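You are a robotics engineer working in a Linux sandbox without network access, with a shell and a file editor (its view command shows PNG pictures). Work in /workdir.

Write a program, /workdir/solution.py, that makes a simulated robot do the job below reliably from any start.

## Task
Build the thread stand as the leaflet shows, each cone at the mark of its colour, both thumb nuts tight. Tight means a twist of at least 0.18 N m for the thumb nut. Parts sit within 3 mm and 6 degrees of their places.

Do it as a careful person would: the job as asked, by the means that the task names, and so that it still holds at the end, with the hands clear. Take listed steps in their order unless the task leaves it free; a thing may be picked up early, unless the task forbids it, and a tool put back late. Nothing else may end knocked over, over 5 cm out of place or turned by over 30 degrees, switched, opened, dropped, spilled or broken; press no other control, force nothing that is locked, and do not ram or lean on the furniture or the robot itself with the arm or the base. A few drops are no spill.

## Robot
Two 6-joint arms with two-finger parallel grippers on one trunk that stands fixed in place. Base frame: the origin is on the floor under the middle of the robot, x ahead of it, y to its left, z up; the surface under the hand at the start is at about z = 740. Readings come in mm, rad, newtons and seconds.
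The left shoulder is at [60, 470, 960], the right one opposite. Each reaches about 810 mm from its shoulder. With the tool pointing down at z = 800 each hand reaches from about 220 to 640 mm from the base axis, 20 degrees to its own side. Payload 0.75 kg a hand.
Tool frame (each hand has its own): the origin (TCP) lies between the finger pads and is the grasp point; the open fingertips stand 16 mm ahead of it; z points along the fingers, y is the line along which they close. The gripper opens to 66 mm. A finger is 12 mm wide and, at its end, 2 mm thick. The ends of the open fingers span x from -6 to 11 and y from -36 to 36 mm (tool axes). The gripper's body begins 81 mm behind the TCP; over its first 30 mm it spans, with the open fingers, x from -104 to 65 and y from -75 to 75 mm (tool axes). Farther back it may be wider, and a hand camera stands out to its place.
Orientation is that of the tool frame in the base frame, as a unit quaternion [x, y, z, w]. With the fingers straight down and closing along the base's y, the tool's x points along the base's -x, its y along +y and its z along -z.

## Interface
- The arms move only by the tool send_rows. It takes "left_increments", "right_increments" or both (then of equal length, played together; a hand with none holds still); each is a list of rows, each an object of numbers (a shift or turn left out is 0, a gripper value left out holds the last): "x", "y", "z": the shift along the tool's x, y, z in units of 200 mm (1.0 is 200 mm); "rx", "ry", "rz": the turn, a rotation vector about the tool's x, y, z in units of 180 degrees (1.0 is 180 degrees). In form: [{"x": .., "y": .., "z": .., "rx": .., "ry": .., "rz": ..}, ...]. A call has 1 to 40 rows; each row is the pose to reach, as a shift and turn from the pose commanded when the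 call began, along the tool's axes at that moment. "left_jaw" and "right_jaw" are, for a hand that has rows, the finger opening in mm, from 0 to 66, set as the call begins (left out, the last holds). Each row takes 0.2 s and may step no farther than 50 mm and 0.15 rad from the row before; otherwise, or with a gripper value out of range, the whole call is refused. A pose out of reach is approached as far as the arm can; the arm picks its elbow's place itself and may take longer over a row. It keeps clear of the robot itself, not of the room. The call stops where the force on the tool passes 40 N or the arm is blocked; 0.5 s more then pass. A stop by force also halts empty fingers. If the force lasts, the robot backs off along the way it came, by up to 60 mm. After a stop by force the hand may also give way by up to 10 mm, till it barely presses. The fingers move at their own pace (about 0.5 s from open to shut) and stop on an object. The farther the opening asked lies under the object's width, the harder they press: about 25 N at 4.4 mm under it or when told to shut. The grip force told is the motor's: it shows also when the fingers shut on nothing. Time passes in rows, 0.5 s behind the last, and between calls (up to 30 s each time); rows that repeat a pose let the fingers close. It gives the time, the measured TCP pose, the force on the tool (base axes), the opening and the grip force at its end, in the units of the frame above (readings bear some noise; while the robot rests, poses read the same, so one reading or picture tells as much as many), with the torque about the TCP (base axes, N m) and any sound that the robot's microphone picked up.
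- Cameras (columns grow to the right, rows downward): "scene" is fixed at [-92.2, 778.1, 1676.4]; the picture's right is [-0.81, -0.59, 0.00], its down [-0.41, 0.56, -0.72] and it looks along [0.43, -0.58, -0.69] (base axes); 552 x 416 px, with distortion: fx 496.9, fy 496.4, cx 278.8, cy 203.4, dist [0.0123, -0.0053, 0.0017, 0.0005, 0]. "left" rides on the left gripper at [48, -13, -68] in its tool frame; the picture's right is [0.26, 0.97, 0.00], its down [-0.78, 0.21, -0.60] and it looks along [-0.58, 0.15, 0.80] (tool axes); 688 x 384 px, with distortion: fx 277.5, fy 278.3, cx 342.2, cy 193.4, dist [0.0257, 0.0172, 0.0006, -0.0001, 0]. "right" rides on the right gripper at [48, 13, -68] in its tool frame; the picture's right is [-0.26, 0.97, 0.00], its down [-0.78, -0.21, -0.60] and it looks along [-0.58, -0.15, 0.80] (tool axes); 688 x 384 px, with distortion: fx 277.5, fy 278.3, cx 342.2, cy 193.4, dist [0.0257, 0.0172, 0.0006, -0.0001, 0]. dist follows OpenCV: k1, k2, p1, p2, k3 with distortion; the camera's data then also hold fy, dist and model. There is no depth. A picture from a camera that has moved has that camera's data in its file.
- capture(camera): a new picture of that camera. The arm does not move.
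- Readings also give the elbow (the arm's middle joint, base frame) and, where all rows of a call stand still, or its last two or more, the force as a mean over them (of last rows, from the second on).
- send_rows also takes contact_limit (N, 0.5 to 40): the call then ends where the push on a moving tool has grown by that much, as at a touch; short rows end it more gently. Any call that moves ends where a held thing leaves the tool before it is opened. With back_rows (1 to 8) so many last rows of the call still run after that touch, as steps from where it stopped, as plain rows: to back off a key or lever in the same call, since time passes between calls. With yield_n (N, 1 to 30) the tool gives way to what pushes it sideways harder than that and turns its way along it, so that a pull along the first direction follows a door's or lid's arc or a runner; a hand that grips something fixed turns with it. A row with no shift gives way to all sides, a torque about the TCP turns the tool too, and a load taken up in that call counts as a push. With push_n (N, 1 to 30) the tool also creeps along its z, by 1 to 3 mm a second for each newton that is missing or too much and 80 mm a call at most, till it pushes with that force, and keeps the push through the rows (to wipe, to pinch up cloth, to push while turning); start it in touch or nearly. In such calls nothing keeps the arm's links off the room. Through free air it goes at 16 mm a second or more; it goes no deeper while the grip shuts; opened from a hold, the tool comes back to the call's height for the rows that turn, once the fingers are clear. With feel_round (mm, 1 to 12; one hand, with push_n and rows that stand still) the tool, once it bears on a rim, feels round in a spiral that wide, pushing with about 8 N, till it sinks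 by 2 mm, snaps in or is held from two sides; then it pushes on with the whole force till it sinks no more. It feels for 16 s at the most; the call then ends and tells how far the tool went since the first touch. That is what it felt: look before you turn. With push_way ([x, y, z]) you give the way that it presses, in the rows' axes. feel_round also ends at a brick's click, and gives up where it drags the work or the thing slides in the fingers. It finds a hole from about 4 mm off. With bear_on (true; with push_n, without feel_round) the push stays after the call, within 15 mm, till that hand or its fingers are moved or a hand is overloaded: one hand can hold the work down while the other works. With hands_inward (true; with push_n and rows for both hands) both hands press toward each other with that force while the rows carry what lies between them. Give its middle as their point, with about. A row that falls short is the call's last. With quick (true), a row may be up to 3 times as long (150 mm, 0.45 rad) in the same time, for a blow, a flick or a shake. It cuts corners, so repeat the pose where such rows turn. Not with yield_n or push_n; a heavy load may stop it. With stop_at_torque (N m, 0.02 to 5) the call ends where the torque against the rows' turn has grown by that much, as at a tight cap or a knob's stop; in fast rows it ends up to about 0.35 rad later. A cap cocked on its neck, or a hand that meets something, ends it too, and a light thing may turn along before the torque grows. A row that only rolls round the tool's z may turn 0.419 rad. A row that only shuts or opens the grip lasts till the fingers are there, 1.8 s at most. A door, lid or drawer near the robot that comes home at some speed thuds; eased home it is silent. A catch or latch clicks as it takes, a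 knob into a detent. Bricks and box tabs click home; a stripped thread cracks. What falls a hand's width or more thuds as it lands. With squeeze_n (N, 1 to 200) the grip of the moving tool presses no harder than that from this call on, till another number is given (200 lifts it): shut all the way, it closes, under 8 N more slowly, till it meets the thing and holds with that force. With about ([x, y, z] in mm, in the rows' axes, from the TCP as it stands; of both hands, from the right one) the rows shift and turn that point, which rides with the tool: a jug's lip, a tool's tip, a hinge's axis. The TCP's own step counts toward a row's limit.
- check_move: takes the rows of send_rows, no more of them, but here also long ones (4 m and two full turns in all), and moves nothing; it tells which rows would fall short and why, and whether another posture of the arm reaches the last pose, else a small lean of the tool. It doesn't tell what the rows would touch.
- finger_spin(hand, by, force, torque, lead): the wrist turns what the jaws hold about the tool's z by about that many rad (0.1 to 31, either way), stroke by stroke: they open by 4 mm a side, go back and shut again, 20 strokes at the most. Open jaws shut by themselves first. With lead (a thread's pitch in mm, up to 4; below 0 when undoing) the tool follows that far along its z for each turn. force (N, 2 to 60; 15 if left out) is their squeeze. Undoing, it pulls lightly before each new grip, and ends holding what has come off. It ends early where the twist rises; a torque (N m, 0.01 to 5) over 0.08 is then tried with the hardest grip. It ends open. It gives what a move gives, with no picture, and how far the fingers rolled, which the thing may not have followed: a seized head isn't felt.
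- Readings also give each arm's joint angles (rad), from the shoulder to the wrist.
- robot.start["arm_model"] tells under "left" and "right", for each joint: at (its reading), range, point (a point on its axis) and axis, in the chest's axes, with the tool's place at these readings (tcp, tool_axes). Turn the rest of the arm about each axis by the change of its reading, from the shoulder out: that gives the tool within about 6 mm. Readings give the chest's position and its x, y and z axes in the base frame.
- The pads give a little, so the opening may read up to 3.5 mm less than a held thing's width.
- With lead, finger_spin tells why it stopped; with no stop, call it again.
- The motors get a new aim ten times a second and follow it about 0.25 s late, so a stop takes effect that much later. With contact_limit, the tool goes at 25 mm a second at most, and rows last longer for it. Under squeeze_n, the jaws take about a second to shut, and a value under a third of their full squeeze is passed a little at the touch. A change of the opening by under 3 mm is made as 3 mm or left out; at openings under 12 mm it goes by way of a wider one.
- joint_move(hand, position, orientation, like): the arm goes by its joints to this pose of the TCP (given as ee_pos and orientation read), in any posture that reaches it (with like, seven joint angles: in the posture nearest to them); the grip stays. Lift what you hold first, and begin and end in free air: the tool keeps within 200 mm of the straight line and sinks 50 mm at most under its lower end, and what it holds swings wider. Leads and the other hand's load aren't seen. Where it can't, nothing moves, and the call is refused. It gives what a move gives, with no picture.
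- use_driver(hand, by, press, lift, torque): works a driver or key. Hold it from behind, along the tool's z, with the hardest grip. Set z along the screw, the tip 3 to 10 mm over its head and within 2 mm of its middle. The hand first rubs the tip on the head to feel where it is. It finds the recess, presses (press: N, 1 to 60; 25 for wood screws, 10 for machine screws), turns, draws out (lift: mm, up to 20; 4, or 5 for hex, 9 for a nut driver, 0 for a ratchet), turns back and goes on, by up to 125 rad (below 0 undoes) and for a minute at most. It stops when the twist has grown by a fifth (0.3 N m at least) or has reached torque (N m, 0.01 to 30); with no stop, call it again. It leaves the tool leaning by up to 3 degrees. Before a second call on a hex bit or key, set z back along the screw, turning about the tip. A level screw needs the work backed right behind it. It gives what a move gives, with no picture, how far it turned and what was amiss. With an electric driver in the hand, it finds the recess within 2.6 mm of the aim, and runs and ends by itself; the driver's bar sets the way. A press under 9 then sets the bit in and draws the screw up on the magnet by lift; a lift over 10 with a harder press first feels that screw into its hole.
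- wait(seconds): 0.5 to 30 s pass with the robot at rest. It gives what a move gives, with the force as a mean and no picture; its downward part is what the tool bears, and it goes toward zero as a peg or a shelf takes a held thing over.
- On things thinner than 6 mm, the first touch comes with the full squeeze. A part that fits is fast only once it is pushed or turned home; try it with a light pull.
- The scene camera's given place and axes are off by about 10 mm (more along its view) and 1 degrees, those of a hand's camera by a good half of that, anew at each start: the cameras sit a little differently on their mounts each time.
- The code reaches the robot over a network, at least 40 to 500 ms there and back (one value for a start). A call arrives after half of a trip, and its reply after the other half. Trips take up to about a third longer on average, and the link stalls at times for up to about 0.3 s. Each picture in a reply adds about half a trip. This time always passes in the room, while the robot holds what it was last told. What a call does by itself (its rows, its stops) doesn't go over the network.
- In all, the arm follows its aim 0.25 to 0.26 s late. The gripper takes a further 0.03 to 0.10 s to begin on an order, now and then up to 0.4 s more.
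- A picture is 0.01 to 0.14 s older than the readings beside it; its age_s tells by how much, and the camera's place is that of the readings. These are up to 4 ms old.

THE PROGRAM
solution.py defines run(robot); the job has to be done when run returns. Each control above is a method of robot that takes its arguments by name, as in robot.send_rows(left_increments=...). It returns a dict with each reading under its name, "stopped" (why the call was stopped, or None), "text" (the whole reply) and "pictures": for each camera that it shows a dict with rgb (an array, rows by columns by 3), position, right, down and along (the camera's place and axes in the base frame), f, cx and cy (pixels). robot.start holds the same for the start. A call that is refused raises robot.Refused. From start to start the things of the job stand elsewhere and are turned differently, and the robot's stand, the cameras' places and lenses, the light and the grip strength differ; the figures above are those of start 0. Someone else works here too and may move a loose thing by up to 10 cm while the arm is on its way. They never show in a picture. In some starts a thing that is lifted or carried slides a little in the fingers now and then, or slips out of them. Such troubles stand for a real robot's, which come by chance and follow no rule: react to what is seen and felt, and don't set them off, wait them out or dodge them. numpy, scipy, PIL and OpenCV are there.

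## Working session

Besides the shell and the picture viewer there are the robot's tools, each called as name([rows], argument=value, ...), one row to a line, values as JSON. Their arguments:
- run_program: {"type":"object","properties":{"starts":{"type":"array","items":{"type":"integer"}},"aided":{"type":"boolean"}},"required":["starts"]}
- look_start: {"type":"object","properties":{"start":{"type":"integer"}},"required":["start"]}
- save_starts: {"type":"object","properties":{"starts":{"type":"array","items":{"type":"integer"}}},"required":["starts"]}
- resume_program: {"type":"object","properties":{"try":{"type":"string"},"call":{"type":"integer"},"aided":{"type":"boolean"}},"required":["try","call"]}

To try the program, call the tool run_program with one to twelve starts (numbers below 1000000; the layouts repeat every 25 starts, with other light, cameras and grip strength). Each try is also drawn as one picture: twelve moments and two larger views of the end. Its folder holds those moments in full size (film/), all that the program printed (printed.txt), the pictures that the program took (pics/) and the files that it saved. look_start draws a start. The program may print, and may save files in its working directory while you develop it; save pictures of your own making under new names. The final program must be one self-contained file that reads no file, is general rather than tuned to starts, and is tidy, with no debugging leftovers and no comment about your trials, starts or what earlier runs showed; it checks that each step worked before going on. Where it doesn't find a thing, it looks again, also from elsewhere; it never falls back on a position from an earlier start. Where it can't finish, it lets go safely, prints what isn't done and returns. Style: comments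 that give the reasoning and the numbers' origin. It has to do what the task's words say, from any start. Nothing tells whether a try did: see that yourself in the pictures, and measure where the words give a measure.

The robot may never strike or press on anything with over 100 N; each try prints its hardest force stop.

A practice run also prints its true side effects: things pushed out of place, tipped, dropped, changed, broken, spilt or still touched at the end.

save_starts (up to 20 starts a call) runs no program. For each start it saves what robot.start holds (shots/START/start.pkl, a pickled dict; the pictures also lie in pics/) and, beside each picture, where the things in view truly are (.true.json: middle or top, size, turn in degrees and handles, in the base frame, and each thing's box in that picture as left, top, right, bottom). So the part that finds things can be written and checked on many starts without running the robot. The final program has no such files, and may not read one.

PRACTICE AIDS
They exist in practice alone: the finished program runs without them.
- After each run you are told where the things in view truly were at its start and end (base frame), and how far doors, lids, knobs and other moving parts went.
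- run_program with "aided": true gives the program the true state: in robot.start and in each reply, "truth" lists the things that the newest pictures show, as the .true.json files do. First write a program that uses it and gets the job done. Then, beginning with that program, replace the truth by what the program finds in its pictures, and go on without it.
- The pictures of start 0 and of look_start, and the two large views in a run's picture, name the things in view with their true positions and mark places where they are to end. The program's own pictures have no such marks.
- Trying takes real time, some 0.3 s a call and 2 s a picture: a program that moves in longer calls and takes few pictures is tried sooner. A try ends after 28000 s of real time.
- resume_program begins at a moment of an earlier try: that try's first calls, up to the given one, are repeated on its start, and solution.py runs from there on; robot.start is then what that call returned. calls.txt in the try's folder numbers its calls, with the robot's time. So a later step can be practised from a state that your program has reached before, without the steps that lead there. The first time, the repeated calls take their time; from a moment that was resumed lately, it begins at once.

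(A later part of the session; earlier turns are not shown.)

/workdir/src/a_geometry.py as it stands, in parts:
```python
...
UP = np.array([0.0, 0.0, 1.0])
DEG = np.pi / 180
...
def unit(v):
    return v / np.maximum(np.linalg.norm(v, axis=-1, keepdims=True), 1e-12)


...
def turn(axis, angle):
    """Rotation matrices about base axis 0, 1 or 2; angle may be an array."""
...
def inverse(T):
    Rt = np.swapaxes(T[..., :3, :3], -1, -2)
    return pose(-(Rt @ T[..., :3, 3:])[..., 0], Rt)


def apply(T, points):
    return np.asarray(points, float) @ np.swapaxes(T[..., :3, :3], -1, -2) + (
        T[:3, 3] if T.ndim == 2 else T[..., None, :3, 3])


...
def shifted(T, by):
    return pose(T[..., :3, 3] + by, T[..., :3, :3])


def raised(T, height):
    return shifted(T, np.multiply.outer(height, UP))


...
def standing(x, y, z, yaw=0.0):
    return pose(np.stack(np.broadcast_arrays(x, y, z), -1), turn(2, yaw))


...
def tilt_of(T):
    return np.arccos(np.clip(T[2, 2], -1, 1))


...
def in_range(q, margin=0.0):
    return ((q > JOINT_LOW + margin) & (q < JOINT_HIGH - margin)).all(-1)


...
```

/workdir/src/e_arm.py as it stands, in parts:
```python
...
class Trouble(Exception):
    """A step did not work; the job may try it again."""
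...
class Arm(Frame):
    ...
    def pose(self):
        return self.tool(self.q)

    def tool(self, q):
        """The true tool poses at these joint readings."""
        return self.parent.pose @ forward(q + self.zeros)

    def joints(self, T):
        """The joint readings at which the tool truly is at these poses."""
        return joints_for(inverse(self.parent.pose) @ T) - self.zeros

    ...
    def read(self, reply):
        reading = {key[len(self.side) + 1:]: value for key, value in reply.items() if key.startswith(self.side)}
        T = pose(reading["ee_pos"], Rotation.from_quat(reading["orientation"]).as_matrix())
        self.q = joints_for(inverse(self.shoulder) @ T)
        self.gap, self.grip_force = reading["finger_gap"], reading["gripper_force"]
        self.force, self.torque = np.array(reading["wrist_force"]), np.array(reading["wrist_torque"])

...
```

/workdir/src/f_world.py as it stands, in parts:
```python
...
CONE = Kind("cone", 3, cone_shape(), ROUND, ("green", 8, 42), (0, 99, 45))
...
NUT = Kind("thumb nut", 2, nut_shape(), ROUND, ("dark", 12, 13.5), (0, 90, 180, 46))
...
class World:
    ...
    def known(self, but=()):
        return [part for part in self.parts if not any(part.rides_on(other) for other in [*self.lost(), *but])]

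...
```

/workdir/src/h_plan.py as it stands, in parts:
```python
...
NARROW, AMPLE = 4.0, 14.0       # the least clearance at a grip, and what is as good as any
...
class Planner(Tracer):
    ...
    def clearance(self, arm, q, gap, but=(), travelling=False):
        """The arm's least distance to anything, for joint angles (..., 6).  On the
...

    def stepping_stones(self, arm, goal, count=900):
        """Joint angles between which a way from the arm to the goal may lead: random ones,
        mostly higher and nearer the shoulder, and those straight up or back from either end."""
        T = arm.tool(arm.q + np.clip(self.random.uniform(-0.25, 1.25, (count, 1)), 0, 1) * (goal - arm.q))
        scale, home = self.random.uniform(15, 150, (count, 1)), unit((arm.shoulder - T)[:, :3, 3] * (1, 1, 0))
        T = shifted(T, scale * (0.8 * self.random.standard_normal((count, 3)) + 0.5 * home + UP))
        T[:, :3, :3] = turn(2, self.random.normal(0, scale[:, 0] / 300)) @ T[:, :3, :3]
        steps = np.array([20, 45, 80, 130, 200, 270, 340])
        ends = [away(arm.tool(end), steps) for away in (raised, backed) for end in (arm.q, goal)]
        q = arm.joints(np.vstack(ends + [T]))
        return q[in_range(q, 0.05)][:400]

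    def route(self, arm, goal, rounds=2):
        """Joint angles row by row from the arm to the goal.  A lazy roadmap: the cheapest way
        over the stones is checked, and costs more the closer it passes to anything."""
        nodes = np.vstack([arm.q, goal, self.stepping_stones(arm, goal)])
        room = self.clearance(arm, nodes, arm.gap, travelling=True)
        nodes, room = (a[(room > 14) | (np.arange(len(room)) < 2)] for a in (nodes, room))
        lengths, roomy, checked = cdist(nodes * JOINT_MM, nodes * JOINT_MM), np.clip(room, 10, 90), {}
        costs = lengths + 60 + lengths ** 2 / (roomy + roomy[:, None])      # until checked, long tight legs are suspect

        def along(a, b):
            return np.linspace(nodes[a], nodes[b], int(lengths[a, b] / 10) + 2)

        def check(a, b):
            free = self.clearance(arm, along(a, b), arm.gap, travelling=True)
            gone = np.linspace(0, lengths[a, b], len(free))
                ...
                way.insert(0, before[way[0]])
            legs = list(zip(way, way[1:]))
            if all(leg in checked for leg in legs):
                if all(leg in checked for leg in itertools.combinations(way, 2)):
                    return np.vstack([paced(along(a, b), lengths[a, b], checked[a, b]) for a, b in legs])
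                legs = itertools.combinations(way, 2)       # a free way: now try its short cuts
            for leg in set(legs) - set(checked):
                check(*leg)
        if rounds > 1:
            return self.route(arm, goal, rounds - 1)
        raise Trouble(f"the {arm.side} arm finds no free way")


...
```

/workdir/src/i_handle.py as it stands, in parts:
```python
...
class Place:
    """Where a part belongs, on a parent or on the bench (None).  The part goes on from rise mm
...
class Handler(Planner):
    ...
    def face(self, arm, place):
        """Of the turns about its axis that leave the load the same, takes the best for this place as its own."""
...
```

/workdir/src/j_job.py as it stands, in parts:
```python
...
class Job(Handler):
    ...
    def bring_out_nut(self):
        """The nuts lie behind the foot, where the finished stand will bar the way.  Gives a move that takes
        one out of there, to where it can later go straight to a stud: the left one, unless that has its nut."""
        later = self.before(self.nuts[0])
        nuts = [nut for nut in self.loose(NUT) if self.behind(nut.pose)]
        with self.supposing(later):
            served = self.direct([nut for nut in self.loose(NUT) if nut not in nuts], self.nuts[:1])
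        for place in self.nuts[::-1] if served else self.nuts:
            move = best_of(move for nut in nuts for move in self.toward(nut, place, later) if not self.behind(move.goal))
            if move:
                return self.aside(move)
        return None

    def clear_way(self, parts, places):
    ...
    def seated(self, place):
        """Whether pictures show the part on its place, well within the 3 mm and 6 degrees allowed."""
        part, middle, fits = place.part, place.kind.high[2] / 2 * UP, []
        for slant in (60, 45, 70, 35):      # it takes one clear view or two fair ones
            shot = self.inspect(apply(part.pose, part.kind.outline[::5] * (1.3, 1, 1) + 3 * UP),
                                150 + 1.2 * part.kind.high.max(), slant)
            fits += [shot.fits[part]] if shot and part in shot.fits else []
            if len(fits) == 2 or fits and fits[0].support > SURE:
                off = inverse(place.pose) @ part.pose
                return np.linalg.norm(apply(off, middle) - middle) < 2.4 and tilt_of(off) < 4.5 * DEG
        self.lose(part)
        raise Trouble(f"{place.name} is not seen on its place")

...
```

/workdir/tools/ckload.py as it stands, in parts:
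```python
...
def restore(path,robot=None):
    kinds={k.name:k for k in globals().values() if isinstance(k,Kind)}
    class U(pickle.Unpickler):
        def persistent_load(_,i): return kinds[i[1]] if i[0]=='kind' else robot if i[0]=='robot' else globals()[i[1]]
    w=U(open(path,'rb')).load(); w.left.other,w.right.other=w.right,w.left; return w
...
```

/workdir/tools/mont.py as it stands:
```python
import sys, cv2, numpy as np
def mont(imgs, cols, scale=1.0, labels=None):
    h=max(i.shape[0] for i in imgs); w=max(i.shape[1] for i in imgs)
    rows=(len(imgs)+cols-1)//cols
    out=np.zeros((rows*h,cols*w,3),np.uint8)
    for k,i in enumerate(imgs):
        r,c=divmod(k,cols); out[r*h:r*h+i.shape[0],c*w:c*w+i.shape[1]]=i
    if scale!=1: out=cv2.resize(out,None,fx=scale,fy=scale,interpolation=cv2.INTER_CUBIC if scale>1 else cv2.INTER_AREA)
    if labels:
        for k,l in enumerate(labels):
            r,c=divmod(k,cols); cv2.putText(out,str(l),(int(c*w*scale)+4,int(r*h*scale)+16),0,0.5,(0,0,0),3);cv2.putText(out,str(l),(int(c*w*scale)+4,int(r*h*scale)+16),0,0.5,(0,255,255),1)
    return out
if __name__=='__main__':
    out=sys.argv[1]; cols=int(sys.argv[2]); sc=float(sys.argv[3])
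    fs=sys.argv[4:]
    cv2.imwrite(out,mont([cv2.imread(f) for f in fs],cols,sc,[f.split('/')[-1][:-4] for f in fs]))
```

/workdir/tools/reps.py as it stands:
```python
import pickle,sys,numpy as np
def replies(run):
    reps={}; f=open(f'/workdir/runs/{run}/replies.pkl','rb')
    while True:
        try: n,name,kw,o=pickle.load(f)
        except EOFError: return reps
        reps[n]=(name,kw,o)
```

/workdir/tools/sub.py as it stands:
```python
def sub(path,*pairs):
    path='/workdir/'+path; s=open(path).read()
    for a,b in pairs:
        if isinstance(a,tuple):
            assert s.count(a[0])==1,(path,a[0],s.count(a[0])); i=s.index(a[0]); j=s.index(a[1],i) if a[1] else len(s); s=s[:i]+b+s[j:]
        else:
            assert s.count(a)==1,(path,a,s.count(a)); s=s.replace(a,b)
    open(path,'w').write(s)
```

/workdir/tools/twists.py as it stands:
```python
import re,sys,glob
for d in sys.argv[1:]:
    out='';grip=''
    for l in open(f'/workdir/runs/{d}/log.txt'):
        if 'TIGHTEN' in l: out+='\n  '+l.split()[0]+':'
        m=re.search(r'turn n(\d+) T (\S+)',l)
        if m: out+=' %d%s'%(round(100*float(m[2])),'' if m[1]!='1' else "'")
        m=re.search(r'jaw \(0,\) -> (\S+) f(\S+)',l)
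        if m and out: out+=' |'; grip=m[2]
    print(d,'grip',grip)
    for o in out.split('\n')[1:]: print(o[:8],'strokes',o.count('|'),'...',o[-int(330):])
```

```bash
cd /workdir; sed -n 296,420p runs/025_start38/log.txt | grep "plan\|PICK\|PUT\|SETB" | cut -c1-200; cat > /tmp/t17.py <<'E'
exec(open('/workdir/tools/ckload.py').read())
w=restore('/workdir/runs/025_start38/ck/0269.pkl'); arm=w.left; part=arm.load
for p in w.known(): print(p.kind.name,p.pose[:3,3].round(),end='; ')
goal=standing(570,187,740)
place=Place('x',CONE,None,goal); w.face(arm,place)
T=raised(goal,22)@inverse(part.local); q=arm.joints(T)
print('\nstart',arm.q.round(2),w.clearance(arm,arm.q,arm.gap,travelling=True),'goal',q.round(2),w.clearance(arm,q,arm.gap,travelling=True))
for name,T0 in(('start',arm.pose),('goal',T)):
  for f in (raised,backed):
    qq=arm.joints(f(T0,np.array([0,10,20,45,80,130,200,270,340]))); print(name,f.__name__,in_range(qq,0.05).astype(int),w.clearance(arm,qq,arm.gap,travelling=True).round(1))
st=w.stepping_stones(arm,q); r=w.clearance(arm,st,arm.gap,travelling=True); print(len(st),(r>14).sum())
E
OMP_NUM_THREADS=1 python /tmp/t17.py; grep -n "PUT the right thumb\|PICK thumb\|TIGHTEN\|FAILED" runs/025_start15/log.txt | tail; python tools/twists.py 025_start15 | cut -c1-700;  python tools/mont.py v/a.png 2 1 runs/025_start15/ov/097[357].jpg runs/025_start15/ov/0682.jpg
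```

```text
  plan cpu 19.3 cone belief [596. 441. 827.] tilt 0 truth [593.0, 448.0, 824.0] tilt 0 -> a free spot [570. 187. 740.] tilt 0
#258 t427 PICK cone at [596. 441. 740.] by left lean 30 score 15.2
#269 t462 PUT a free spot at [570. 187. 740.]
#269 t462 SETBACK the left arm finds no free way
#269 t462 PUT a free spot at [570. 187. 740.]
#269 t462 SETBACK the left arm finds no free way
#269 t462 PUT a free spot at [605. 415. 740.]
  plan cpu 19.5 cone belief [606. 416. 827.] tilt 0 truth [604.0, 423.0, 824.0] tilt 0 -> a free spot [579. 203. 740.] tilt 0
#277 t501 PICK cone at [606. 416. 740.] by left lean 30 score 14.1
#288 t534 PUT a free spot at [579. 203. 740.]
#288 t534 SETBACK the left arm finds no free way
#288 t534 PUT a free spot at [579. 203. 740.]
#288 t534 SETBACK the left arm finds no free way
#288 t534 PUT a free spot at [627. 432. 740.]
  plan cpu 19.2 cone belief [626. 431. 827.] tilt 0 truth [623.0, 438.0, 824.0] tilt 0 -> a free spot [568. 194. 740.] tilt 0
#296 t574 PICK cone at [626. 431. 740.] by left lean 20 score 12.9
#309 t608 PUT a free spot at [568. 194. 740.]
#309 t608 SETBACK the left arm finds no free way
#309 t608 PUT a free spot at [568. 194. 740.]
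#309 t608 SETBACK the left arm finds no free way
#309 t608 PUT a free spot at [608. 447. 740.]
  plan cpu 19.3 cone belief [610. 449. 827.] tilt 0 truth [608.0, 456.0, 824.0] tilt 0 -> a free spot [568. 214. 740.] tilt 0
#317 t649 PICK cone at [610. 449. 740.] by left lean 30 score 12.5
#328 t682 PUT a free spot at [568. 214. 740.]
  plan cpu 0.1 holder belief [713. 409. 757.] tilt 0 truth [712.0, 416.0, 757.0] tilt 0 -> the left holder [441. 267. 777.] tilt 0
#337 t704 PICK holder at [713. 409. 740.] by left lean 25 score 10.9
foot [445. 158. 740.]; cone [463. 442. 740.]; cone [593. 442. 762.]; cone [292. 500. 740.]; post rack [582. 316. 740.]; post [550. 312. 748.]; post [610. 318. 748.]; bar [289. 169. 754.]; bar rest [290. 146. 740.]; dish [441. 268. 755.]; dish [445. 158. 756.]; dish [449.  48. 756.]; holder [445. 158. 776.]; holder [448.  48. 777.]; holder [714. 409. 740.]; thumb nut [577. -15. 740.]; thumb nut [569. -87. 740.]; leaflet [652. 123. 740.]; 
start [-0.06  0.42  1.65  0.07  0.58 -0.16] 19.71143161842963 goal [-0.5   0.55  1.42  0.    0.65 -0.04] 20.299999999999727
start raised [1 1 1 1 1 1 1 1 0] [ 19.7  23.4  23.4  31.4  34.5  50.6  74.7 107.8 144. ]
start backed [1 1 1 1 1 1 1 1 1] [ 19.7  23.7  25.   35.2  18.8  -5.7  20.9 203.8 247.8]
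goal raised [1 1 1 1 1 1 1 0 0] [ 20.3  26.5  33.7  43.1  61.5  85.5 116.1 150.7 195.4]
goal backed [1 1 1 1 1 1 1 1 1] [ 20.3  22.3  26.6  34.7  47.3  40.   44.9  64.7 277. ]
400 191
275:   FAILED [0.6  0.22 0.15 0.81]
282:   FAILED [-0.73 -0.68 -0.87 -0.79]
304:#260 t419 PICK thumb nut at [516.  38. 740.] by left lean 20 score 10.5
329:#280 t477 PICK thumb nut at [513. -16. 740.] by right lean 20 score 11.5
354:#300 t534 PICK thumb nut at [ 456. -112.  740.] by right lean 0 score 13.8
613:#510 t908 PICK thumb nut at [286. -89. 740.] by left lean 10 score 12.9
639:#532 t944 TIGHTEN
778:#682 t1193 PICK thumb nut at [ 431. -127.  740.] by right lean 20 score 11.7
793:#695 t1212 PUT the right thumb nut at [399. -21. 981.]
813:#713 t1236 TIGHTEN
025_start15 grip 33.1
  #532:  strokes 10 ...   #532: | 4 4 7 2 3 5 5 3 3 5 | 1 8 3 2 7 3 2 7 4 2 | 2 2 5 5 4 4 0 1 2 6 | 3 4 6 3 6 -1 6 1 3 4 | 6 4 1 4 5 0 2 6 1 2 | 6 4 4 2 4 5 3 3 5 1 | 1 1 6 2 0 4 7 2 6 4 | 5 2 1 3 4 4 6 4 5 3 | 1 2 1 4 6 10 31 20' 35' 41' |
  #713:  strokes 26 ...   #713: | 3 5 7 6 | 4 4 6 8 | 3 3 4 6 | 6 4 6 5 | 3 4 5 7 | 6 1 7 7 | 4 5 5 7 | 6 5 5 4 | 3 3 5 6 | 3 6 3 7 | 5 -1 3 5 | 2 7 5 9 | 5 8 6 5 | 2 5 5 6 | 4 3 4 7 | 6 4 5 9 | 3 7 2 5 | 5 4 7 7 | 5 -1 4 6 | 1 3 7 9 | 5 4 5 5 | 4 6 7 5 | 7 6 4 8 | 6 5 5 6 | 1 5 21 27' 36' | 24' 33'
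```

View /workdir/v/a.png

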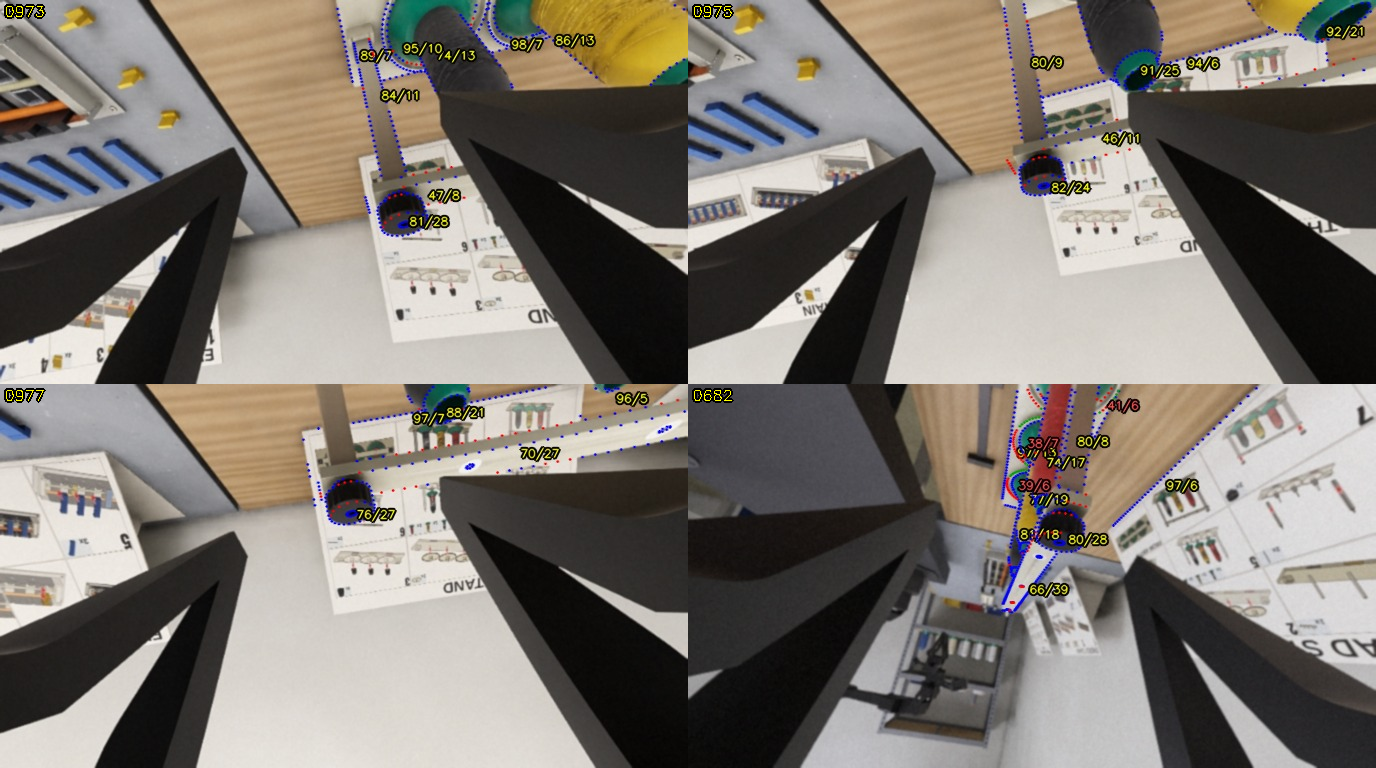

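```bash
cd /workdir; cat >> /tmp/t17.py <<'E'
_d=dijkstra; N=[0]
def dijkstra(*a,**k):
    N[0]+=1; r=_d(*a,**k); N.append(r[0][1]); return r
for k in range(3):
    N[:]=[0]; t=time.time()
    try: r=w.route(arm,q,1); print('ok',len(r))
    except Trouble as e: print(e)
    print(N[0],np.round(N[1::100]),N[-1],time.time()-t)
st=w.stepping_stones(arm,q); r=w.clearance(arm,st,arm.gap,travelling=True); st=st[r>14]; r=r[r>14]
P=arm.tool(st)[:,:3,3]; mid=(P[:,1]>270)&(P[:,1]<360)
print(np.c_[P,r][mid].round().astype(int).tolist())
E
OMP_NUM_THREADS=1 python /tmp/t17.py | tail -8
```

```text
400 191
the left arm finds no free way
700 [ 985. 1086. 1143. 1181. 1219. 1257. 1293.] 1324.3344699666497 8.922556638717651
the left arm finds no free way
700 [ 985. 1162. 1228. 1270. 1309. 1343. 1378.] 1412.600497842527 9.224990129470825
the left arm finds no free way
700 [1004. 1095. 1168. 1216. 1247. 1291. 1327.] 1361.3631841240026 9.084199905395508
[[490, 356, 1070, 18], [463, 336, 1053, 35], [436, 345, 966, 27], [435, 355, 1031, 26], [433, 273, 1042, 62], [319, 276, 941, 46], [415, 302, 1124, 251], [507, 290, 1149, 33], [392, 354, 1012, 41], [464, 283, 1016, 34]]
```

```bash
cd /workdir; cat > /tmp/e.py <<'E'
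exec(open('tools/sub.py').read())
sub('src/h_plan.py',
(('    def stepping_stones(self, arm, goal, count=900):','        lengths, roomy, checked ='),
'''    def stepping_stones(self, arm, goal, least, count=900):
        """Joint angles between which a way from the arm to the goal may lead: those straight up or back from
        either end, and random ones with at least this much room, mostly higher and nearer the shoulder."""
        T = arm.tool(arm.q + np.clip(self.random.uniform(-0.25, 1.25, (count, 1)), 0, 1) * (goal - arm.q))
        scale, home = self.random.uniform(15, 150, (count, 1)), unit((arm.shoulder - T)[:, :3, 3] * (1, 1, 0))
        T = shifted(T, scale * (0.8 * self.random.standard_normal((count, 3)) + 0.5 * home + UP))
        T[:, :3, :3] = turn(2, self.random.normal(0, scale[:, 0] / 300)) @ T[:, :3, :3]
        steps = np.array([20, 45, 80, 130, 200, 270, 340])
        ends = np.vstack([away(arm.tool(end), steps) for away in (raised, backed) for end in (arm.q, goal)])
        q, least = arm.joints(np.vstack([ends, T])), np.repeat([AMPLE, least], [len(ends), count])
        q, least = (a[in_range(q, 0.05)][:400] for a in (q, least))
        return q[self.clearance(arm, q, arm.gap, travelling=True) > least] if len(q) else q

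    def route(self, arm, goal):
        """Joint angles row by row from the arm to the goal.  Where many tight stones
        only lead the search astray, it is tried again with the roomy ones."""
        for least in (AMPLE, 40, 70, 25):
            rows = self.cross(arm, np.vstack([arm.q, goal, self.stepping_stones(arm, goal, least)]))
            if rows is not None:
                return rows
        raise Trouble(f"the {arm.side} arm finds no free way")

    def cross(self, arm, nodes):
        """Rows from the first of these joint angles to the second, or None.  A lazy roadmap: the cheapest
        way over the others is checked, and costs more the closer it passes to anything."""
        room = self.clearance(arm, nodes, arm.gap, travelling=True)
'''),
("""        if rounds > 1:
            return self.route(arm, goal, rounds - 1)
        raise Trouble(f"the {arm.side} arm finds no free way")
""","""        return None
"""))
sub('src/j_job.py',
("""                off = inverse(place.pose) @ part.pose
                return np.linalg.norm(apply(off, middle) - middle) < 2.4 and tilt_of(off) < 4.5 * DEG
""","""                off = inverse(place.pose) @ part.pose
                free = UP if part.kind is NUT else 1       # a nut that got tight is on its stud
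                return np.linalg.norm((apply(off, middle) - middle) * free) < 2.4 and tilt_of(off) < 4.5 * DEG
"""))
E
python /tmp/e.py; sed -n '/def stepping_stones/,/^def paced/p' src/h_plan.py | sed -n 22,34p; cat > /tmp/t17.py <<'E'
exec(open('/workdir/tools/ckload.py').read())
_c=Planner.cross
def cross(s,arm,nodes):
    t=time.time(); r=_c(s,arm,nodes); print('   ',len(nodes),None if r is None else len(r),'%.1fs'%(time.time()-t),end=''); return r
Planner.cross=cross
for ck,xy in((269,(570,187)),(288,(579,203)),(309,(568,194))):
    w=restore(f'/workdir/runs/025_start38/ck/{ck:04d}.pkl'); arm=w.left; part=arm.load
    goal=standing(*xy,740); w.face(arm,Place('x',CONE,None,goal))
    q=arm.joints(raised(goal,22)@inverse(part.local))
    for k in range(3):
        try: r=w.route(arm,q); print(' min room',w.clearance(arm,r,arm.gap,travelling=True).min().round())
        except Trouble as e: print(e)
E
OMP_NUM_THREADS=1 python /tmp/t17.py
```

```text
    def cross(self, arm, nodes):
        """Rows from the first of these joint angles to the second, or None.  A lazy roadmap: the cheapest
        way over the others is checked, and costs more the closer it passes to anything."""
        room = self.clearance(arm, nodes, arm.gap, travelling=True)
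        lengths, roomy, checked = cdist(nodes * JOINT_MM, nodes * JOINT_MM), np.clip(room, 10, 90), {}
        costs = lengths + 60 + lengths ** 2 / (roomy + roomy[:, None])      # until checked, long tight legs are suspect

        def along(a, b):
            return np.linspace(nodes[a], nodes[b], int(lengths[a, b] / 10) + 2)

        def check(a, b):
            free = self.clearance(arm, along(a, b), arm.gap, travelling=True)
    193 None 9.0s    76 32 3.1s min room 18.0
    182 None 9.2s    92 40 4.7s min room 19.0
    187 None 9.2s    78 33 2.3s min room 14.0
    178 39 8.5s min room 12.0
    175 37 4.7s min room 19.0
    185 43 6.1s min room 13.0
    182 None 9.6s    83 28 3.6s min room 20.0
    164 None 9.4s    73 33 3.4s min room 20.0
    178 None 9.5s    80 29 3.1s min room 20.0
```

```bash
cd /workdir; n=$(grep -n "does not go on" runs/025_start44/log.txt | cut -d: -f1); sed -n "$((n-135)),$((n+45))p" runs/025_start44/log.txt | grep -v "trim asked\|glide\| r look" | cut -c1-170
```

```text
  #350 t738 l look cpu 0.4: foot[75/15][-1.8 -4.7 -0. ][-0. -0. -0.] bar[91/7][-3.9  0.  -0. ][-0.   0.  -0.8] thumb[75/18][-1.3  7.3  0. ][ 0.  0. -0.]
   #353 t743 l jaw (0,) -> 15.4 f28.8 F [-5.6  1.   0.3]
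  #355 t746 l look cpu 0.9: foot[69/19][0.3 1.3 0. ][-0.  -0.   0.1] post*[76/10][-0.1 -0.  -0.4][ 0.  0. -0.] dish[65/10][ 0.1  0.  -2.4][-0.1  0.5  0. ] holde[66/21][-0
== checkpoint 355
#355 t746 PUT the right post at [ 441. -132.  756.]
  #356 t752 l travel [ 441. -131.  972.] miss [ 0.64 -1.18 -0.5 ] cpu 0.2 dur 6.7
  #357 t752 l look cpu 0.7: post*[84/10]
  #358 t758 r travel [ 312. -226.  977.] miss [ 0.3  -0.01 -2.72] cpu 0.1 dur 5.5
   #359 t759 r jaw (66.0,) -> 65.9 f0.0 F [ 0.2 -0.8  1. ]
   #363 t766 TAP beside [-0.02  0.01] ended [ 0.54 -1.24 -1.76] F [ 1.1 -0.1  1.4]
  #365 t766 l look cpu 0.7: post*[84/11]
   FAILED [-0.02  0.01  0.4  -1.13]
  #368 t771 l look cpu 0.7: post*[79/11]
   #374 t782 TAP beside [-0.52  0.84] ended [-0.07  1.46 -4.24] F [ 2.  -1.5 -0.5]
  #376 t782 l look cpu 0.7: post*[83/10][1.1 0.9 0.1][ 0.3 -0.4  0. ]
   FAILED [-0.52  2.04  1.07  1.13]
  #379 t787 l look cpu 0.7: post*[74/10][-0.3 -0.2 -0.3][-0.   0.1 -0. ]
   #381 t794 TAP beside [-0.09 -0.14] ended [-1.03 -0.65  1.53] F [-4.  5.  0.]
  #383 t794 l look cpu 0.7: post*[80/10][-0.2 -0.1 -0.4][ 0.   0.  -0.1]
   FAILED [-1.89 -0.14 -2.77 -0.24]
  #386 t799 l look cpu 0.7: post*[85/10]
   #391 t810 TAP beside [-0.87  0.29] ended [ 0.02 -0.99 -0.26] F [-3.5  3.7  1.1]
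  #393 t810 l look cpu 0.7: post*[82/10]
   FAILED [ 0.93 -0.31  1.84 -1.44]
  #396 t814 l look cpu 0.7: post*[80/10]
   #400 t823 TAP beside [-0.4   0.06] ended [-1.14 -0.92  0.45] F [-4.5  5.1  3. ]
  #402 t823 l look cpu 0.8: post*[80/10][-0.5 -0.2  0.3][-0.1  0.2 -0. ]
   FAILED [-1.   -2.34 -1.88 -1.67]
  #405 t828 l look cpu 0.7: post*[82/10]
   #408 t835 TAP beside [ 0.39 -0.17] ended [ 1.24 -0.34 -3.36] F [-4.6  4.8  0.1]
  #410 t835 l look cpu 0.8: post*[79/10]
   FAILED [-0.21  1.63  0.64  1.52]
  #413 t840 l look cpu 0.7: post*[84/10]
   #415 t846 TAP beside [-0.27  0.45] ended [ 1.55 -0.65  0.63] F [-2.7  3.3  1.1]
  #417 t846 l look cpu 0.7: post*[84/10]
   FAILED [ 2.73  1.05  4.62 -0.25]
  #420 t851 l look cpu 0.8: post*[82/10]
   #424 t860 TAP beside [-0.53 -0.27] ended [ 2.25 -3.27  0.88] F [-4.6  3.8  0.8]
  #426 t860 l look cpu 0.7: post*[81/10]
   FAILED [-2.93  1.53 -0.06 -1.44]
  #429 t864 l look cpu 0.8: post*[82/10]
   #433 t874 TAP beside [0.28 0.44] ended [ 0.22 -0.74  0.91] F [ 2.6 -1.8  2.8]
  #435 t874 l look cpu 0.7: post*[84/10]
   FAILED [ 1.48 -2.56  1.34 -3.85]
  #438 t878 l look cpu 0.7: post*[79/10]
   #441 t886 TAP beside [-0.07 -0.  ] ended [-1.83  0.04  0.41] F [-3.7  5.1  6. ]
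  #443 t886 l look cpu 0.7: post*[83/11][0.2 0.1 0. ][ 0.1 -0.1  0. ]
   FAILED [-1.27  3.   -3.04  5.73]
  #446 t890 l look cpu 0.7: post*[83/11]
   #455 t906 TAP beside [-0.68 -0.13] ended [ 0.45 -1.82 -3.14] F [-5.1  6.7 -0.4]
  #457 t906 l look cpu 0.7: post*[84/11]
   FAILED [1.72 2.27 2.84 0.8 ]
  #460 t910 l look cpu 0.8: post*[80/10]
   #463 t919 TAP beside [-0.57 -0.1 ] ended [-2.11 -0.34  0.06] F [-3.6  5.5  5.7]
  #465 t919 l look cpu 0.8: post*[86/11]
   FAILED [-2.97  1.7  -4.58  1.66]
  #468 t923 l look cpu 0.7: post*[80/10]
#468 t923 SETBACK the post does not go on
  #470 t927 l look cpu 0.7: post*[83/11]
== checkpoint 470
#470 t927 PUT the right post at [ 442. -128.  756.]
  #471 t932 r travel [ 250. -400. 1040.] miss [-0.05  0.99  0.26] cpu 0.1 dur 5.0
  #472 t934 l travel [ 442. -128.  972.] miss [-1.66 -0.44 -0.65] cpu 0.1 dur 1.4
  #473 t934 l look cpu 0.7: post*[82/10]
  #474 t939 r travel [ 295. -215.  962.] miss [-1.27  0.46 -2.45] cpu 0.1 dur 4.9
   #484 t954 TAP beside [ 1.11 -0.4 ] ended [ 1.47  1.22 -7.75] F [-1.8  1.3 -0.9]
  #486 t954 l look cpu 0.6: post*[81/11]
  #490 t959 l look cpu 0.6: post*[85/11]
   #491 t963 l jaw (34,) -> 34.3 f0.1 F [ 2.6 -2.9  0.4]
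  #493 t966 l look cpu 0.1: post[89/11][ 0.1  0.  -0.8][-0.2  0.1 -0.2]
== checkpoint 493
  #494 t973 l travel [ 250.  560. 1060.] miss [0.39 2.16 1.87] cpu 0.4 dur 6.9
  #495 t979 r travel [ 514. -419. 1026.] miss [ 0.31 -0.52 -0.59] cpu 0.3 dur 6.3
#496 t979 SEATED the right post True off [ 0.38  0.02 -0.76] tilt 0.1
== checkpoint 496
  plan cpu 0.1 post belief [547. 248. 866.] tilt 0 truth [550.0, 253.0, 866.0] tilt 0 -> the left post [451. 246. 756.] tilt 0
#496 t979 PICK post at [547. 248. 748.] by left lean 35 score 9.7
  #497 t985 r travel [ 250. -400. 1040.] miss [-1.63  0.35 -1.16] cpu 0.3 dur 6.0
  #498 t990 l travel [ 464.  250. 1036.] miss [ 0.91 -0.62  5.02] cpu 0.2 dur 4.7
  #499 t990 l look cpu 0.1: cone[89/26][0.4 0.7 0. ][-0. -0. -0.]
  #500 t993 l travel [515. 249. 963.] miss [ 2.24 -0.79  2.84] cpu 0.1 dur 3.1
  #501 t993 l look cpu 0.2:
  #503 t996 l look cpu 0.2:
   #506 t1001 l jaw (0,) -> 15.4 f28.9 F [-1.6  0.6  4.2]
```

```bash
cd /workdir; awk '/#33[0-9] |#34[0-9] |#35[0-9] |#36[0-9] /' runs/025_start44/log.txt | cut -c1-260 | tail -36; grep " r look" runs/025_start44/log.txt | awk '{n=substr($1,2)+0; if(n>369&&n<490) print}' | cut -c1-200; python tools/mont.py v/a.png 2 1 runs/025_start44/ov/03{48,50,55,60}.jpg
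```

```text
  #335 t711 r travel [ 491. -193.  786.] miss [ 0.47  1.34 -0.83] cpu 0.2 dur 6.2
  #336 t711 r look cpu 0.1: foot[78/8] thumb*[91/18]
   #337 t713 r glide z4.0 miss [-1.93 -1.31 -0.65] rot [ 0.04  0.47 -0.07] F [0.7 0.7 2. ] g26.5 lag [  3   2  -5 -10  12  11] 
   #338 t715 r glide z-1.5 miss [-0.44  0.19  1.76] rot [-0.1   0.18 -0.04] F [-3.2 -1.3  2.7] g26.5 lag [ 2 -1 10 -4 14  6] 
  #339 t715 r look cpu 0.1: thumb*[92/18]
   #340 t717 r jaw (44,) -> 44.3 f0.1 F [-1.9 -0.8  0.8]
   #341 t719 r glide z75.9 miss [0.19 0.27 1.37] rot [ 0.03 -0.23  0.06] F [ 2.7  2.1 -1.6] g44.3 lag [ 2 42 -2  1 -2 -2] 
  #342 t719 r look cpu 0.1: foot[86/11][-0.  -0.2 -0. ][ 0.   0.  -0.1]
#342 t719 PICK post at [607. 248. 748.] by left lean 55 score 6.6
  #343 t725 r travel [ 250. -400. 1040.] miss [0.62 0.08 1.53] cpu 0.2 dur 5.5
   #344 t726 l jaw (34,) -> 34.0 f0.0 F [1.1 0.8 2.1]
  #345 t732 l travel [ 609.  368. 1001.] miss [-0.26  2.18 -0.42] cpu 0.3 dur 5.6
  #346 t732 l look cpu 0.4: foot[73/20]
  #347 t735 l travel [608. 295. 949.] miss [-1.72  0.22 -0.77] cpu 0.1 dur 3.0
  #348 t735 l look cpu 0.3: foot[84/15]
   #349 t738 l glide z188.0 miss [-1.26 -0.67 -3.42] rot [ 0.5  -0.06 -0.45] F [-0.4 -0.3  0.2] g34.0 lag [ 4 12  1  6  4 -4] 
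  #350 t738 l look cpu 0.4: foot[75/15][-1.8 -4.7 -0. ][-0. -0. -0.] bar[91/7][-3.9  0.  -0. ][-0.   0.  -0.8] thumb[75/18][-1.3  7.3  0. ][ 0.  0. -0.]
   #351 t740 l glide z180.3 miss [-1.56  0.69 -1.26] rot [0.29 0.08 0.06] F [-1.4  1.3  0.5] g34.0 lag [5 8 7 9 5 1] 
   #352 t742 l glide z177.4 miss [ 0.65 -0.64  0.48] rot [ 0.06  0.1  -0.18] F [-5.   1.   0.4] g34.0 lag [ 4 11  8 11  7 -2] 
   #353 t743 l jaw (0,) -> 15.4 f28.8 F [-5.6  1.   0.3]
   #354 t746 l glide z47.5 miss [-1.24 -0.65 -3.06] rot [ 0.18 -0.01 -0.12] F [ 0.  -0.2 -3.9] g15.4 lag [ 3 56 21  5 -3 11] 
  #355 t746 l look cpu 0.9: foot[69/19][0.3 1.3 0. ][-0.  -0.   0.1] post*[76/10][-0.1 -0.  -0.4][ 0.  0. -0.] dish[65/10][ 0.1  0.  -2.4][-0.1  0.5  0. ] holde[66/21][-0.1  0.1 -2.2][-0. -0.  0.]
#355 t746 PUT the right post at [ 441. -132.  756.]
  #356 t752 l travel [ 441. -131.  972.] miss [ 0.64 -1.18 -0.5 ] cpu 0.2 dur 6.7
  #357 t752 l look cpu 0.7: post*[84/10]
  #358 t758 r travel [ 312. -226.  977.] miss [ 0.3  -0.01 -2.72] cpu 0.1 dur 5.5
   #359 t759 r jaw (66.0,) -> 65.9 f0.0 F [ 0.2 -0.8  1. ]
  #360 t759 r look cpu 1.2: foot[77/44][0.7 2.9 0.1][-0.  -0.   0.1] bar[90/24][ 1.5 -0.8  0. ][-0.  -0.   0.2] dish[95/14][0.2 0.3 1.7][ 0.3 -0.2  0. ] holde[88/26][0.3 0.1 1.4][-0.2  0.3  0. ]
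   #361 t763 l glide z48.1 miss [ 1.27  2.14 -3.07] rot [-0.19  0.23 -0.05] F [ 5.9 -7.5 -2.5] g15.4 lag [ 0 54 15  6  1  5] 
   #363 t766 TAP beside [-0.02  0.01] ended [ 0.54 -1.24 -1.76] F [ 1.1 -0.1  1.4]
  #364 t766 r look cpu 1.1: foot[82/40][0.1 0.3 0. ][ 0. -0.  0.]
  #365 t766 l look cpu 0.7: post*[84/11]
   #366 t771 l glide z48.0 miss [-3.27  0.73 -4.71] rot [ 0.4   0.19 -0.38] F [ 0.1  0.1 -3.1] g15.4 lag [ 3 58 24 -3 -1  8] 
  #367 t771 r look cpu 1.2: foot[79/41]
  #368 t771 l look cpu 0.7: post*[79/11]
   #369 t775 l glide z48.0 miss [-1.12  0.86 -1.  ] rot [ 0.01  0.27 -0.18] F [ 5.9 -6.4 -2.2] g15.4 lag [-3 56  7 11  6 -6] 
  #375 t782 r look cpu 1.1: foot[81/40] post[80/26][ 0.1 -2.3 -0.2][-0.8 -0.   0.1]
  #378 t787 r look cpu 1.9: foot[79/42] post[81/28][ 1.8 -1.4  1.7][-0.4 -0.6  0.1]
  #382 t794 r look cpu 1.1: foot[82/41]
  #385 t799 r look cpu 1.3: foot[81/41]
  #392 t810 r look cpu 1.1: foot[83/40]
  #395 t814 r look cpu 1.1: foot[79/42]
  #401 t823 r look cpu 1.1: foot[81/40] post[77/28][ 0.2  1.8 -0.2][ 0.7 -0.1  0. ]
  #404 t828 r look cpu 1.1: foot[79/43]
  #409 t835 r look cpu 1.1: foot[82/40]
  #412 t840 r look cpu 1.1: foot[77/43]
  #416 t846 r look cpu 1.1: foot[80/41]
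  #419 t851 r look cpu 1.1: foot[78/45]
  #425 t860 r look cpu 1.2: foot[81/42]
  #428 t864 r look cpu 1.1: foot[78/43]
  #434 t874 r look cpu 1.1: foot[82/42]
  #437 t878 r look cpu 1.1: foot[79/42]
  #442 t886 r look cpu 1.1: foot[81/42] post[81/28][-0.2  2.6 -0.1][ 0.8  0.1 -0. ]
  #445 t890 r look cpu 1.1: foot[78/44]
  #456 t906 r look cpu 1.1: foot[81/41]
  #459 t910 r look cpu 1.1: foot[79/45]
  #464 t919 r look cpu 1.3: foot[81/42]
  #467 t923 r look cpu 1.3: foot[77/44]
  #475 t939 r look cpu 1.0: foot[79/23]
  #485 t954 r look cpu 1.1: foot[81/19]
  #489 t959 r look cpu 1.0: foot[78/18]
```

View /workdir/v/a.png

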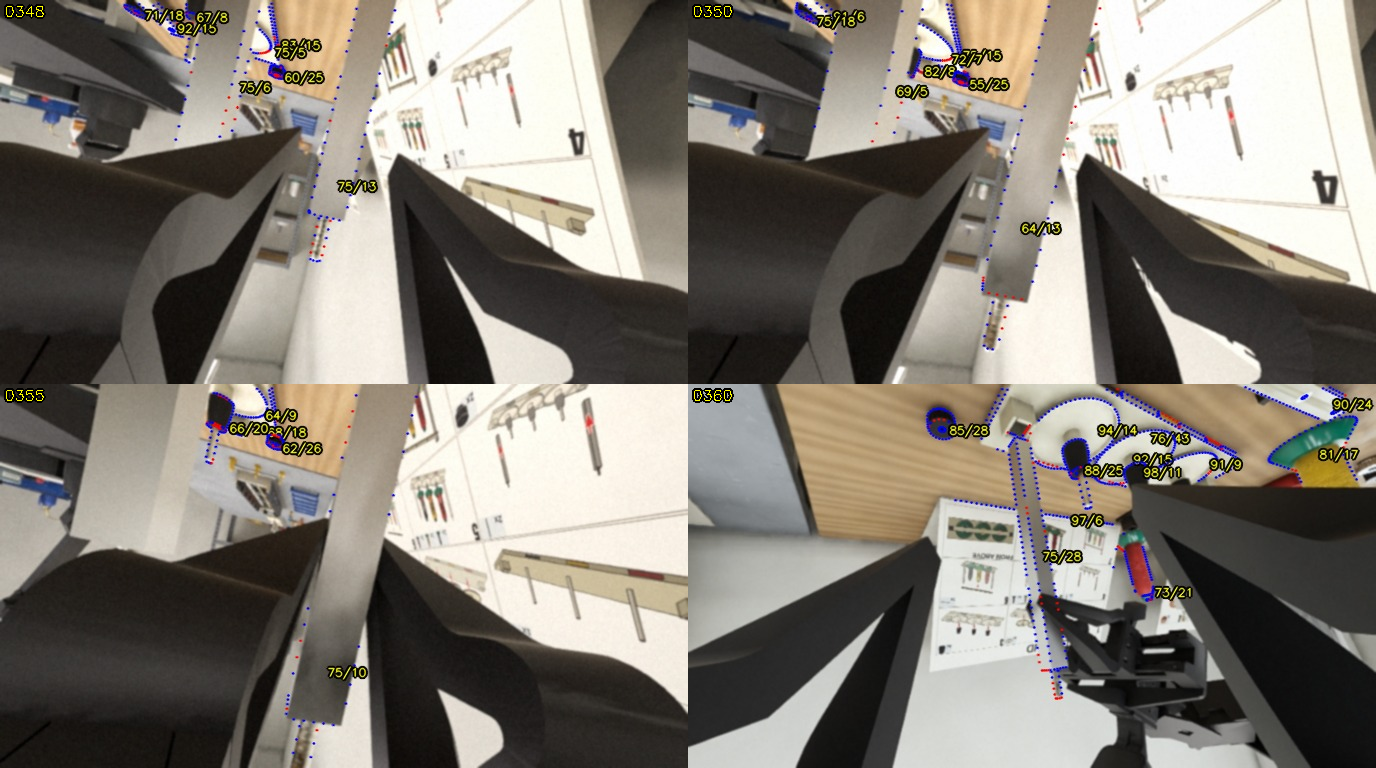

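```bash
cd /workdir; cat tools/mk.sh; ls src; sed -n 1,95p src/c_vision.py; cat src/d_belief.py; tools/mk.sh final; head -32 solution.py; awk 'length>120{print FILENAME":"FNR":"length}' src/*.py; python -m pyflakes solution.py 2>&1 | head
```

```text
#!/bin/bash
# mk.sh [final]: builds solution.py from src/
cd /workdir
python - "$1" <<'P'
import glob,sys
s='\n\n\n'.join(open(f).read().strip('\n') for f in sorted(glob.glob('src/*.py')))+'\n'
if sys.argv[1]!='final': s+=open('tools/devrun.py').read()
open('solution.py','w').write(s); compile(s,'solution.py','exec'); print(len(s.split('\n')),'lines')
P
a_geometry.py
b_shapes.py
c_vision.py
d_belief.py
e_arm.py
f_world.py
g_trace.py
h_plan.py
i_handle.py
j_job.py
# ----------------------------------------------------------------------------
# Fitting a shape's edges to one picture.
# ----------------------------------------------------------------------------

class Samples:
    """Edge samples in a picture: pixel, unit normal into the face seen, look,
    weight, depth, and the pixel's change for a twist of the part (n x 2 x 6)."""

    def __init__(self, uv, normal, look, group, depth, motion):
        self.uv, self.normal, self.look, self.depth, self.motion = uv, normal, look, depth, motion
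        self.across = np.einsum("nij,ni->nj", motion, normal)
        self.group = np.unique(group, return_inverse=True)[1]
        # Samples closer than about 2 px share their noise, and all samples of one
        # edge share its bias (blur, shadow, rounded corners: 0.25 px and 0.2 mm).
        self.count = np.bincount(self.group)[self.group]
        length = np.array([np.ptp(uv[self.group == g], axis=0).max() for g in range(self.group.max() + 1)])
        self.free = np.minimum(self.count, 1 + length[self.group] / 2)
        self.share = np.sqrt(self.free) / self.count    # an edge counts with the root of its length
        self.share[(look == 0).all(1)] *= 0.6           # an edge of either sign is met by chance more often


def sample(image, uv, border):
    """An image's channels at these pixels, interpolated."""
    flat = np.clip(uv, -9, 1e4).reshape(-1, 2).astype(np.float32)
    rows = -(-len(flat) // 1024)        # remap takes at most 32767 a side
    out = cv2.remap(image, np.resize(flat, (rows, 1024, 2)), None, cv2.INTER_LINEAR, borderMode=border)
    return out.reshape(rows * 1024, -1)[:len(flat)].reshape(uv.shape[:-1] + (-1,))


class View:
    """One picture with its lens."""

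    def __init__(self, picture):
        self.rgb = cv2.GaussianBlur(picture["rgb"].astype(np.float32), (0, 0), 0.7)
        self.height, self.width = self.rgb.shape[:2]
        self.focal = np.array([picture["f"], picture.get("fy", picture["f"])])
        self.centre = np.array([picture["cx"], picture["cy"]])
        self.dist = np.asarray(picture.get("dist", np.zeros(5)), float)
        self.clear = np.ones((self.height, self.width), np.uint8)   # 0 where the own fingers are
        # Contrast is judged against the picture's own brightness.
        self.gain = 170.0 / max(np.percentile(self.rgb[::4, ::4].mean(2), 85), 40.0)

    def pixels(self, points):
        """Camera-frame points to pixels, with OpenCV's distortion model."""
        xy = points[..., :2] / np.maximum(points[..., 2:], 1e-3)
        x, y = xy[..., 0], xy[..., 1]
        r = np.minimum(x * x + y * y, 4.0)
        k1, k2, p1, p2, k3 = self.dist
        radial = 1 + r * (k1 + r * (k2 + r * k3))
        return self.centre + self.focal * np.stack([x * radial + 2 * p1 * x * y + p2 * (r + 2 * x * x),
                                                    y * radial + p1 * (r + 2 * y * y) + 2 * p2 * x * y], -1)

    def shows(self, uv, border=3):
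        u, v = np.round(np.clip(uv, -1, 1e4)).astype(int).T
        inside = (u >= border) & (u < self.width - border) & (v >= border) & (v < self.height - border)
        return (inside & (self.clear[np.where(inside, v, 0), np.where(inside, u, 0)] > 0)).T

    def colours(self, uv):
        return sample(self.rgb, uv, cv2.BORDER_REPLICATE)

    def rays(self):
        """Camera-frame directions (n x 3) through the picture, one for 4 x 4 pixels."""
        uv = np.dstack(np.meshgrid(np.arange(1.5, self.width, 4), np.arange(1.5, self.height, 4))).reshape(-1, 2)
        rays = np.insert((uv - self.centre) / self.focal, 2, 1.0, 1)
        for _ in range(5):
            rays[:, :2] -= 0.7 * (self.pixels(rays) - uv) / self.focal
        return rays

    def without(self, rays):
        """A mask that leaves out the fingers and these of the rays, with a margin for blur."""
        hidden = cv2.resize(rays.reshape(self.height // 4, -1).astype(np.uint8), (self.width, self.height))
        return (self.clear * (1 - cv2.dilate(hidden, np.ones((7, 7), np.uint8))))[..., None]

    def samples(self, shape, T, hidden=None):
        """The edges of a shape at pose T (camera frame) that this picture can show."""
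        eye = inverse(T)[:3, 3]
        points, tangent, into, look, group = shape.edges(eye)
        seen = apply(T, points)
        keep = np.flatnonzero(~np.isnan(look[:, 0]) & (seen[:, 2] > 15) & self.shows(self.pixels(seen)))
        keep = keep[~shape.hides(eye, points[keep], -0.4)]
        if hidden is not None and len(keep):
            keep = keep[~hidden(seen[keep])]
        if len(keep) < 6:
            return None
        points, seen, uv = points[keep], seen[keep], self.pixels(seen[keep])
        shift = np.stack([self.pixels(seen + 0.01 * axis) - uv for axis in T[:3, :3].T], -1) / 0.01
        along = unit(np.einsum("nij,nj->ni", shift, tangent[keep]))
        normal = np.c_[-along[:, 1], along[:, 0]]
        normal *= np.where(np.einsum("nij,nj,ni->n", shift, into[keep], normal) < 0, -1, 1)[:, None]
        motion = np.concatenate([shift, np.cross(points[:, None], shift)], -1)
        return Samples(uv, normal, look[keep], group[keep], seen[:, 2], motion)

    def strength(self, step, look):
        """0 to 1: how well a colour step per pixel agrees with an edge's look.
        The cameras' grain alone gives steps of up to about 1.5."""
# ----------------------------------------------------------------------------
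# What is known of all poses: one extended Kalman filter.
# ----------------------------------------------------------------------------

def spread(shift=0.0, lift=0.0, tilt=0.0, yaw=0.0):
    """The covariance of a twist: deviations in mm along and across z, and in degrees."""
    return np.diag([shift, shift, lift, tilt * DEG, tilt * DEG, yaw * DEG]) ** 2


class Belief:
    """The joint covariance of the errors of all frames.  The arms' calibration is
    part of it, so every picture of a known part also improves that."""

    def __init__(self):
        self.frames = []
        self.covariance = np.zeros((0, 0))

    def enrol(self, frame):
        self.frames.append(frame)
        self.covariance = np.pad(self.covariance, (0, 6))
        return slice(len(self.covariance) - 6, len(self.covariance))

    def forget(self):
        """Keeps the poses, but is again as unsure of each as when it was set."""
        for frame in self.frames:
            frame.put(frame.parent, frame.local, frame.prior)

    def update(self, H, information, pull, noise):
        """Takes in normal equations for the twist H @ errors + noise."""
        reach = self.covariance @ H.T
        gain = reach @ np.linalg.inv(np.eye(6) + information @ (H @ reach + noise))
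        step = gain @ pull
        self.covariance -= gain @ information @ reach.T
        self.covariance = (self.covariance + self.covariance.T) / 2
        for frame in self.frames:
            frame.correct(step[frame.block])


class Frame:
    """A pose relative to a parent frame (None: the room), with its error in the filter."""

    def __init__(self, belief, parent, local, covariance):
        self.belief, self.block = belief, belief.enrol(self)
        self.put(parent, local, covariance)

    def put(self, parent, local, covariance):
        """Sets the frame anew and forgets what was known of it."""
        self.parent, self.local, self.prior = parent, local, covariance
        self.belief.covariance[self.block] = self.belief.covariance[:, self.block] = 0
        self.loosen(covariance)

    def loosen(self, covariance):
        self.belief.covariance[self.block, self.block] += covariance

    def correct(self, step):
        self.local = self.local @ twist(step)

    def rename(self, T):
        """Makes the pose T of this frame the frame itself, keeping what is known of it."""
        carry, covariance = adjoint(inverse(T)), self.belief.covariance
        covariance[self.block] = carry @ covariance[self.block]
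        covariance[:, self.block] = covariance[:, self.block] @ carry.T
        self.local = self.local @ T

    def locate(self, parent=None):
        """The pose in the room, and its twist for each error of the filter."""
        if parent is None:
            parent = self.parent.locate() if self.parent else (np.eye(4), np.zeros((6, len(self.belief.covariance))))
        J = adjoint(inverse(self.local)) @ parent[1]
        J[:, self.block] += np.eye(6)
        return parent[0] @ self.local, J

    @property
    def pose(self):
        return self.parent.pose @ self.local if self.parent else self.local

    def rides_on(self, other):
        return self is other or self.parent is not None and self.parent.rides_on(other)
2524 lines
import contextlib
import itertools

import cv2
import numpy as np
from scipy.sparse.csgraph import dijkstra
from scipy.spatial.distance import cdist
from scipy.spatial.transform import Rotation
from scipy.stats import qmc


# ----------------------------------------------------------------------------
# Poses and the arm's kinematics.  Lengths are mm, angles rad, poses 4 x 4.
# ----------------------------------------------------------------------------

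TABLE_Z = 740.0
UP = np.array([0.0, 0.0, 1.0])
DEG = np.pi / 180

# Link lengths and joint ranges as robot.start["arm_model"] gives them.  The arm stays before the trunk,
# and elbow and wrist stay bent a little: straight (0.196 and 0 rad), they would lose a freedom.
UPPER_ARM = np.array([59.55, 0.0, 300.0])
FOREARM = 300.0
WRIST_TO_TCP = 199.8
JOINT_LOW = np.array([-1.6, -1.815, 0.27, -3.054, 0.12, -3.054])
JOINT_HIGH = np.array([1.6, 1.222, 3.107, 3.054, 2.199, 3.054])


def unit(v):
    return v / np.maximum(np.linalg.norm(v, axis=-1, keepdims=True), 1e-12)


src/f_world.py:261:122
src/g_trace.py:57:121
src/g_trace.py:73:121
src/g_trace.py:80:122
src/g_trace.py:87:132
src/h_plan.py:184:131
src/h_plan.py:194:121
src/h_plan.py:207:135
src/j_job.py:62:122
src/j_job.py:79:126
src/j_job.py:100:121
src/j_job.py:120:121
src/j_job.py:158:123
src/j_job.py:191:125
python3.13: No module named pyflakes
```

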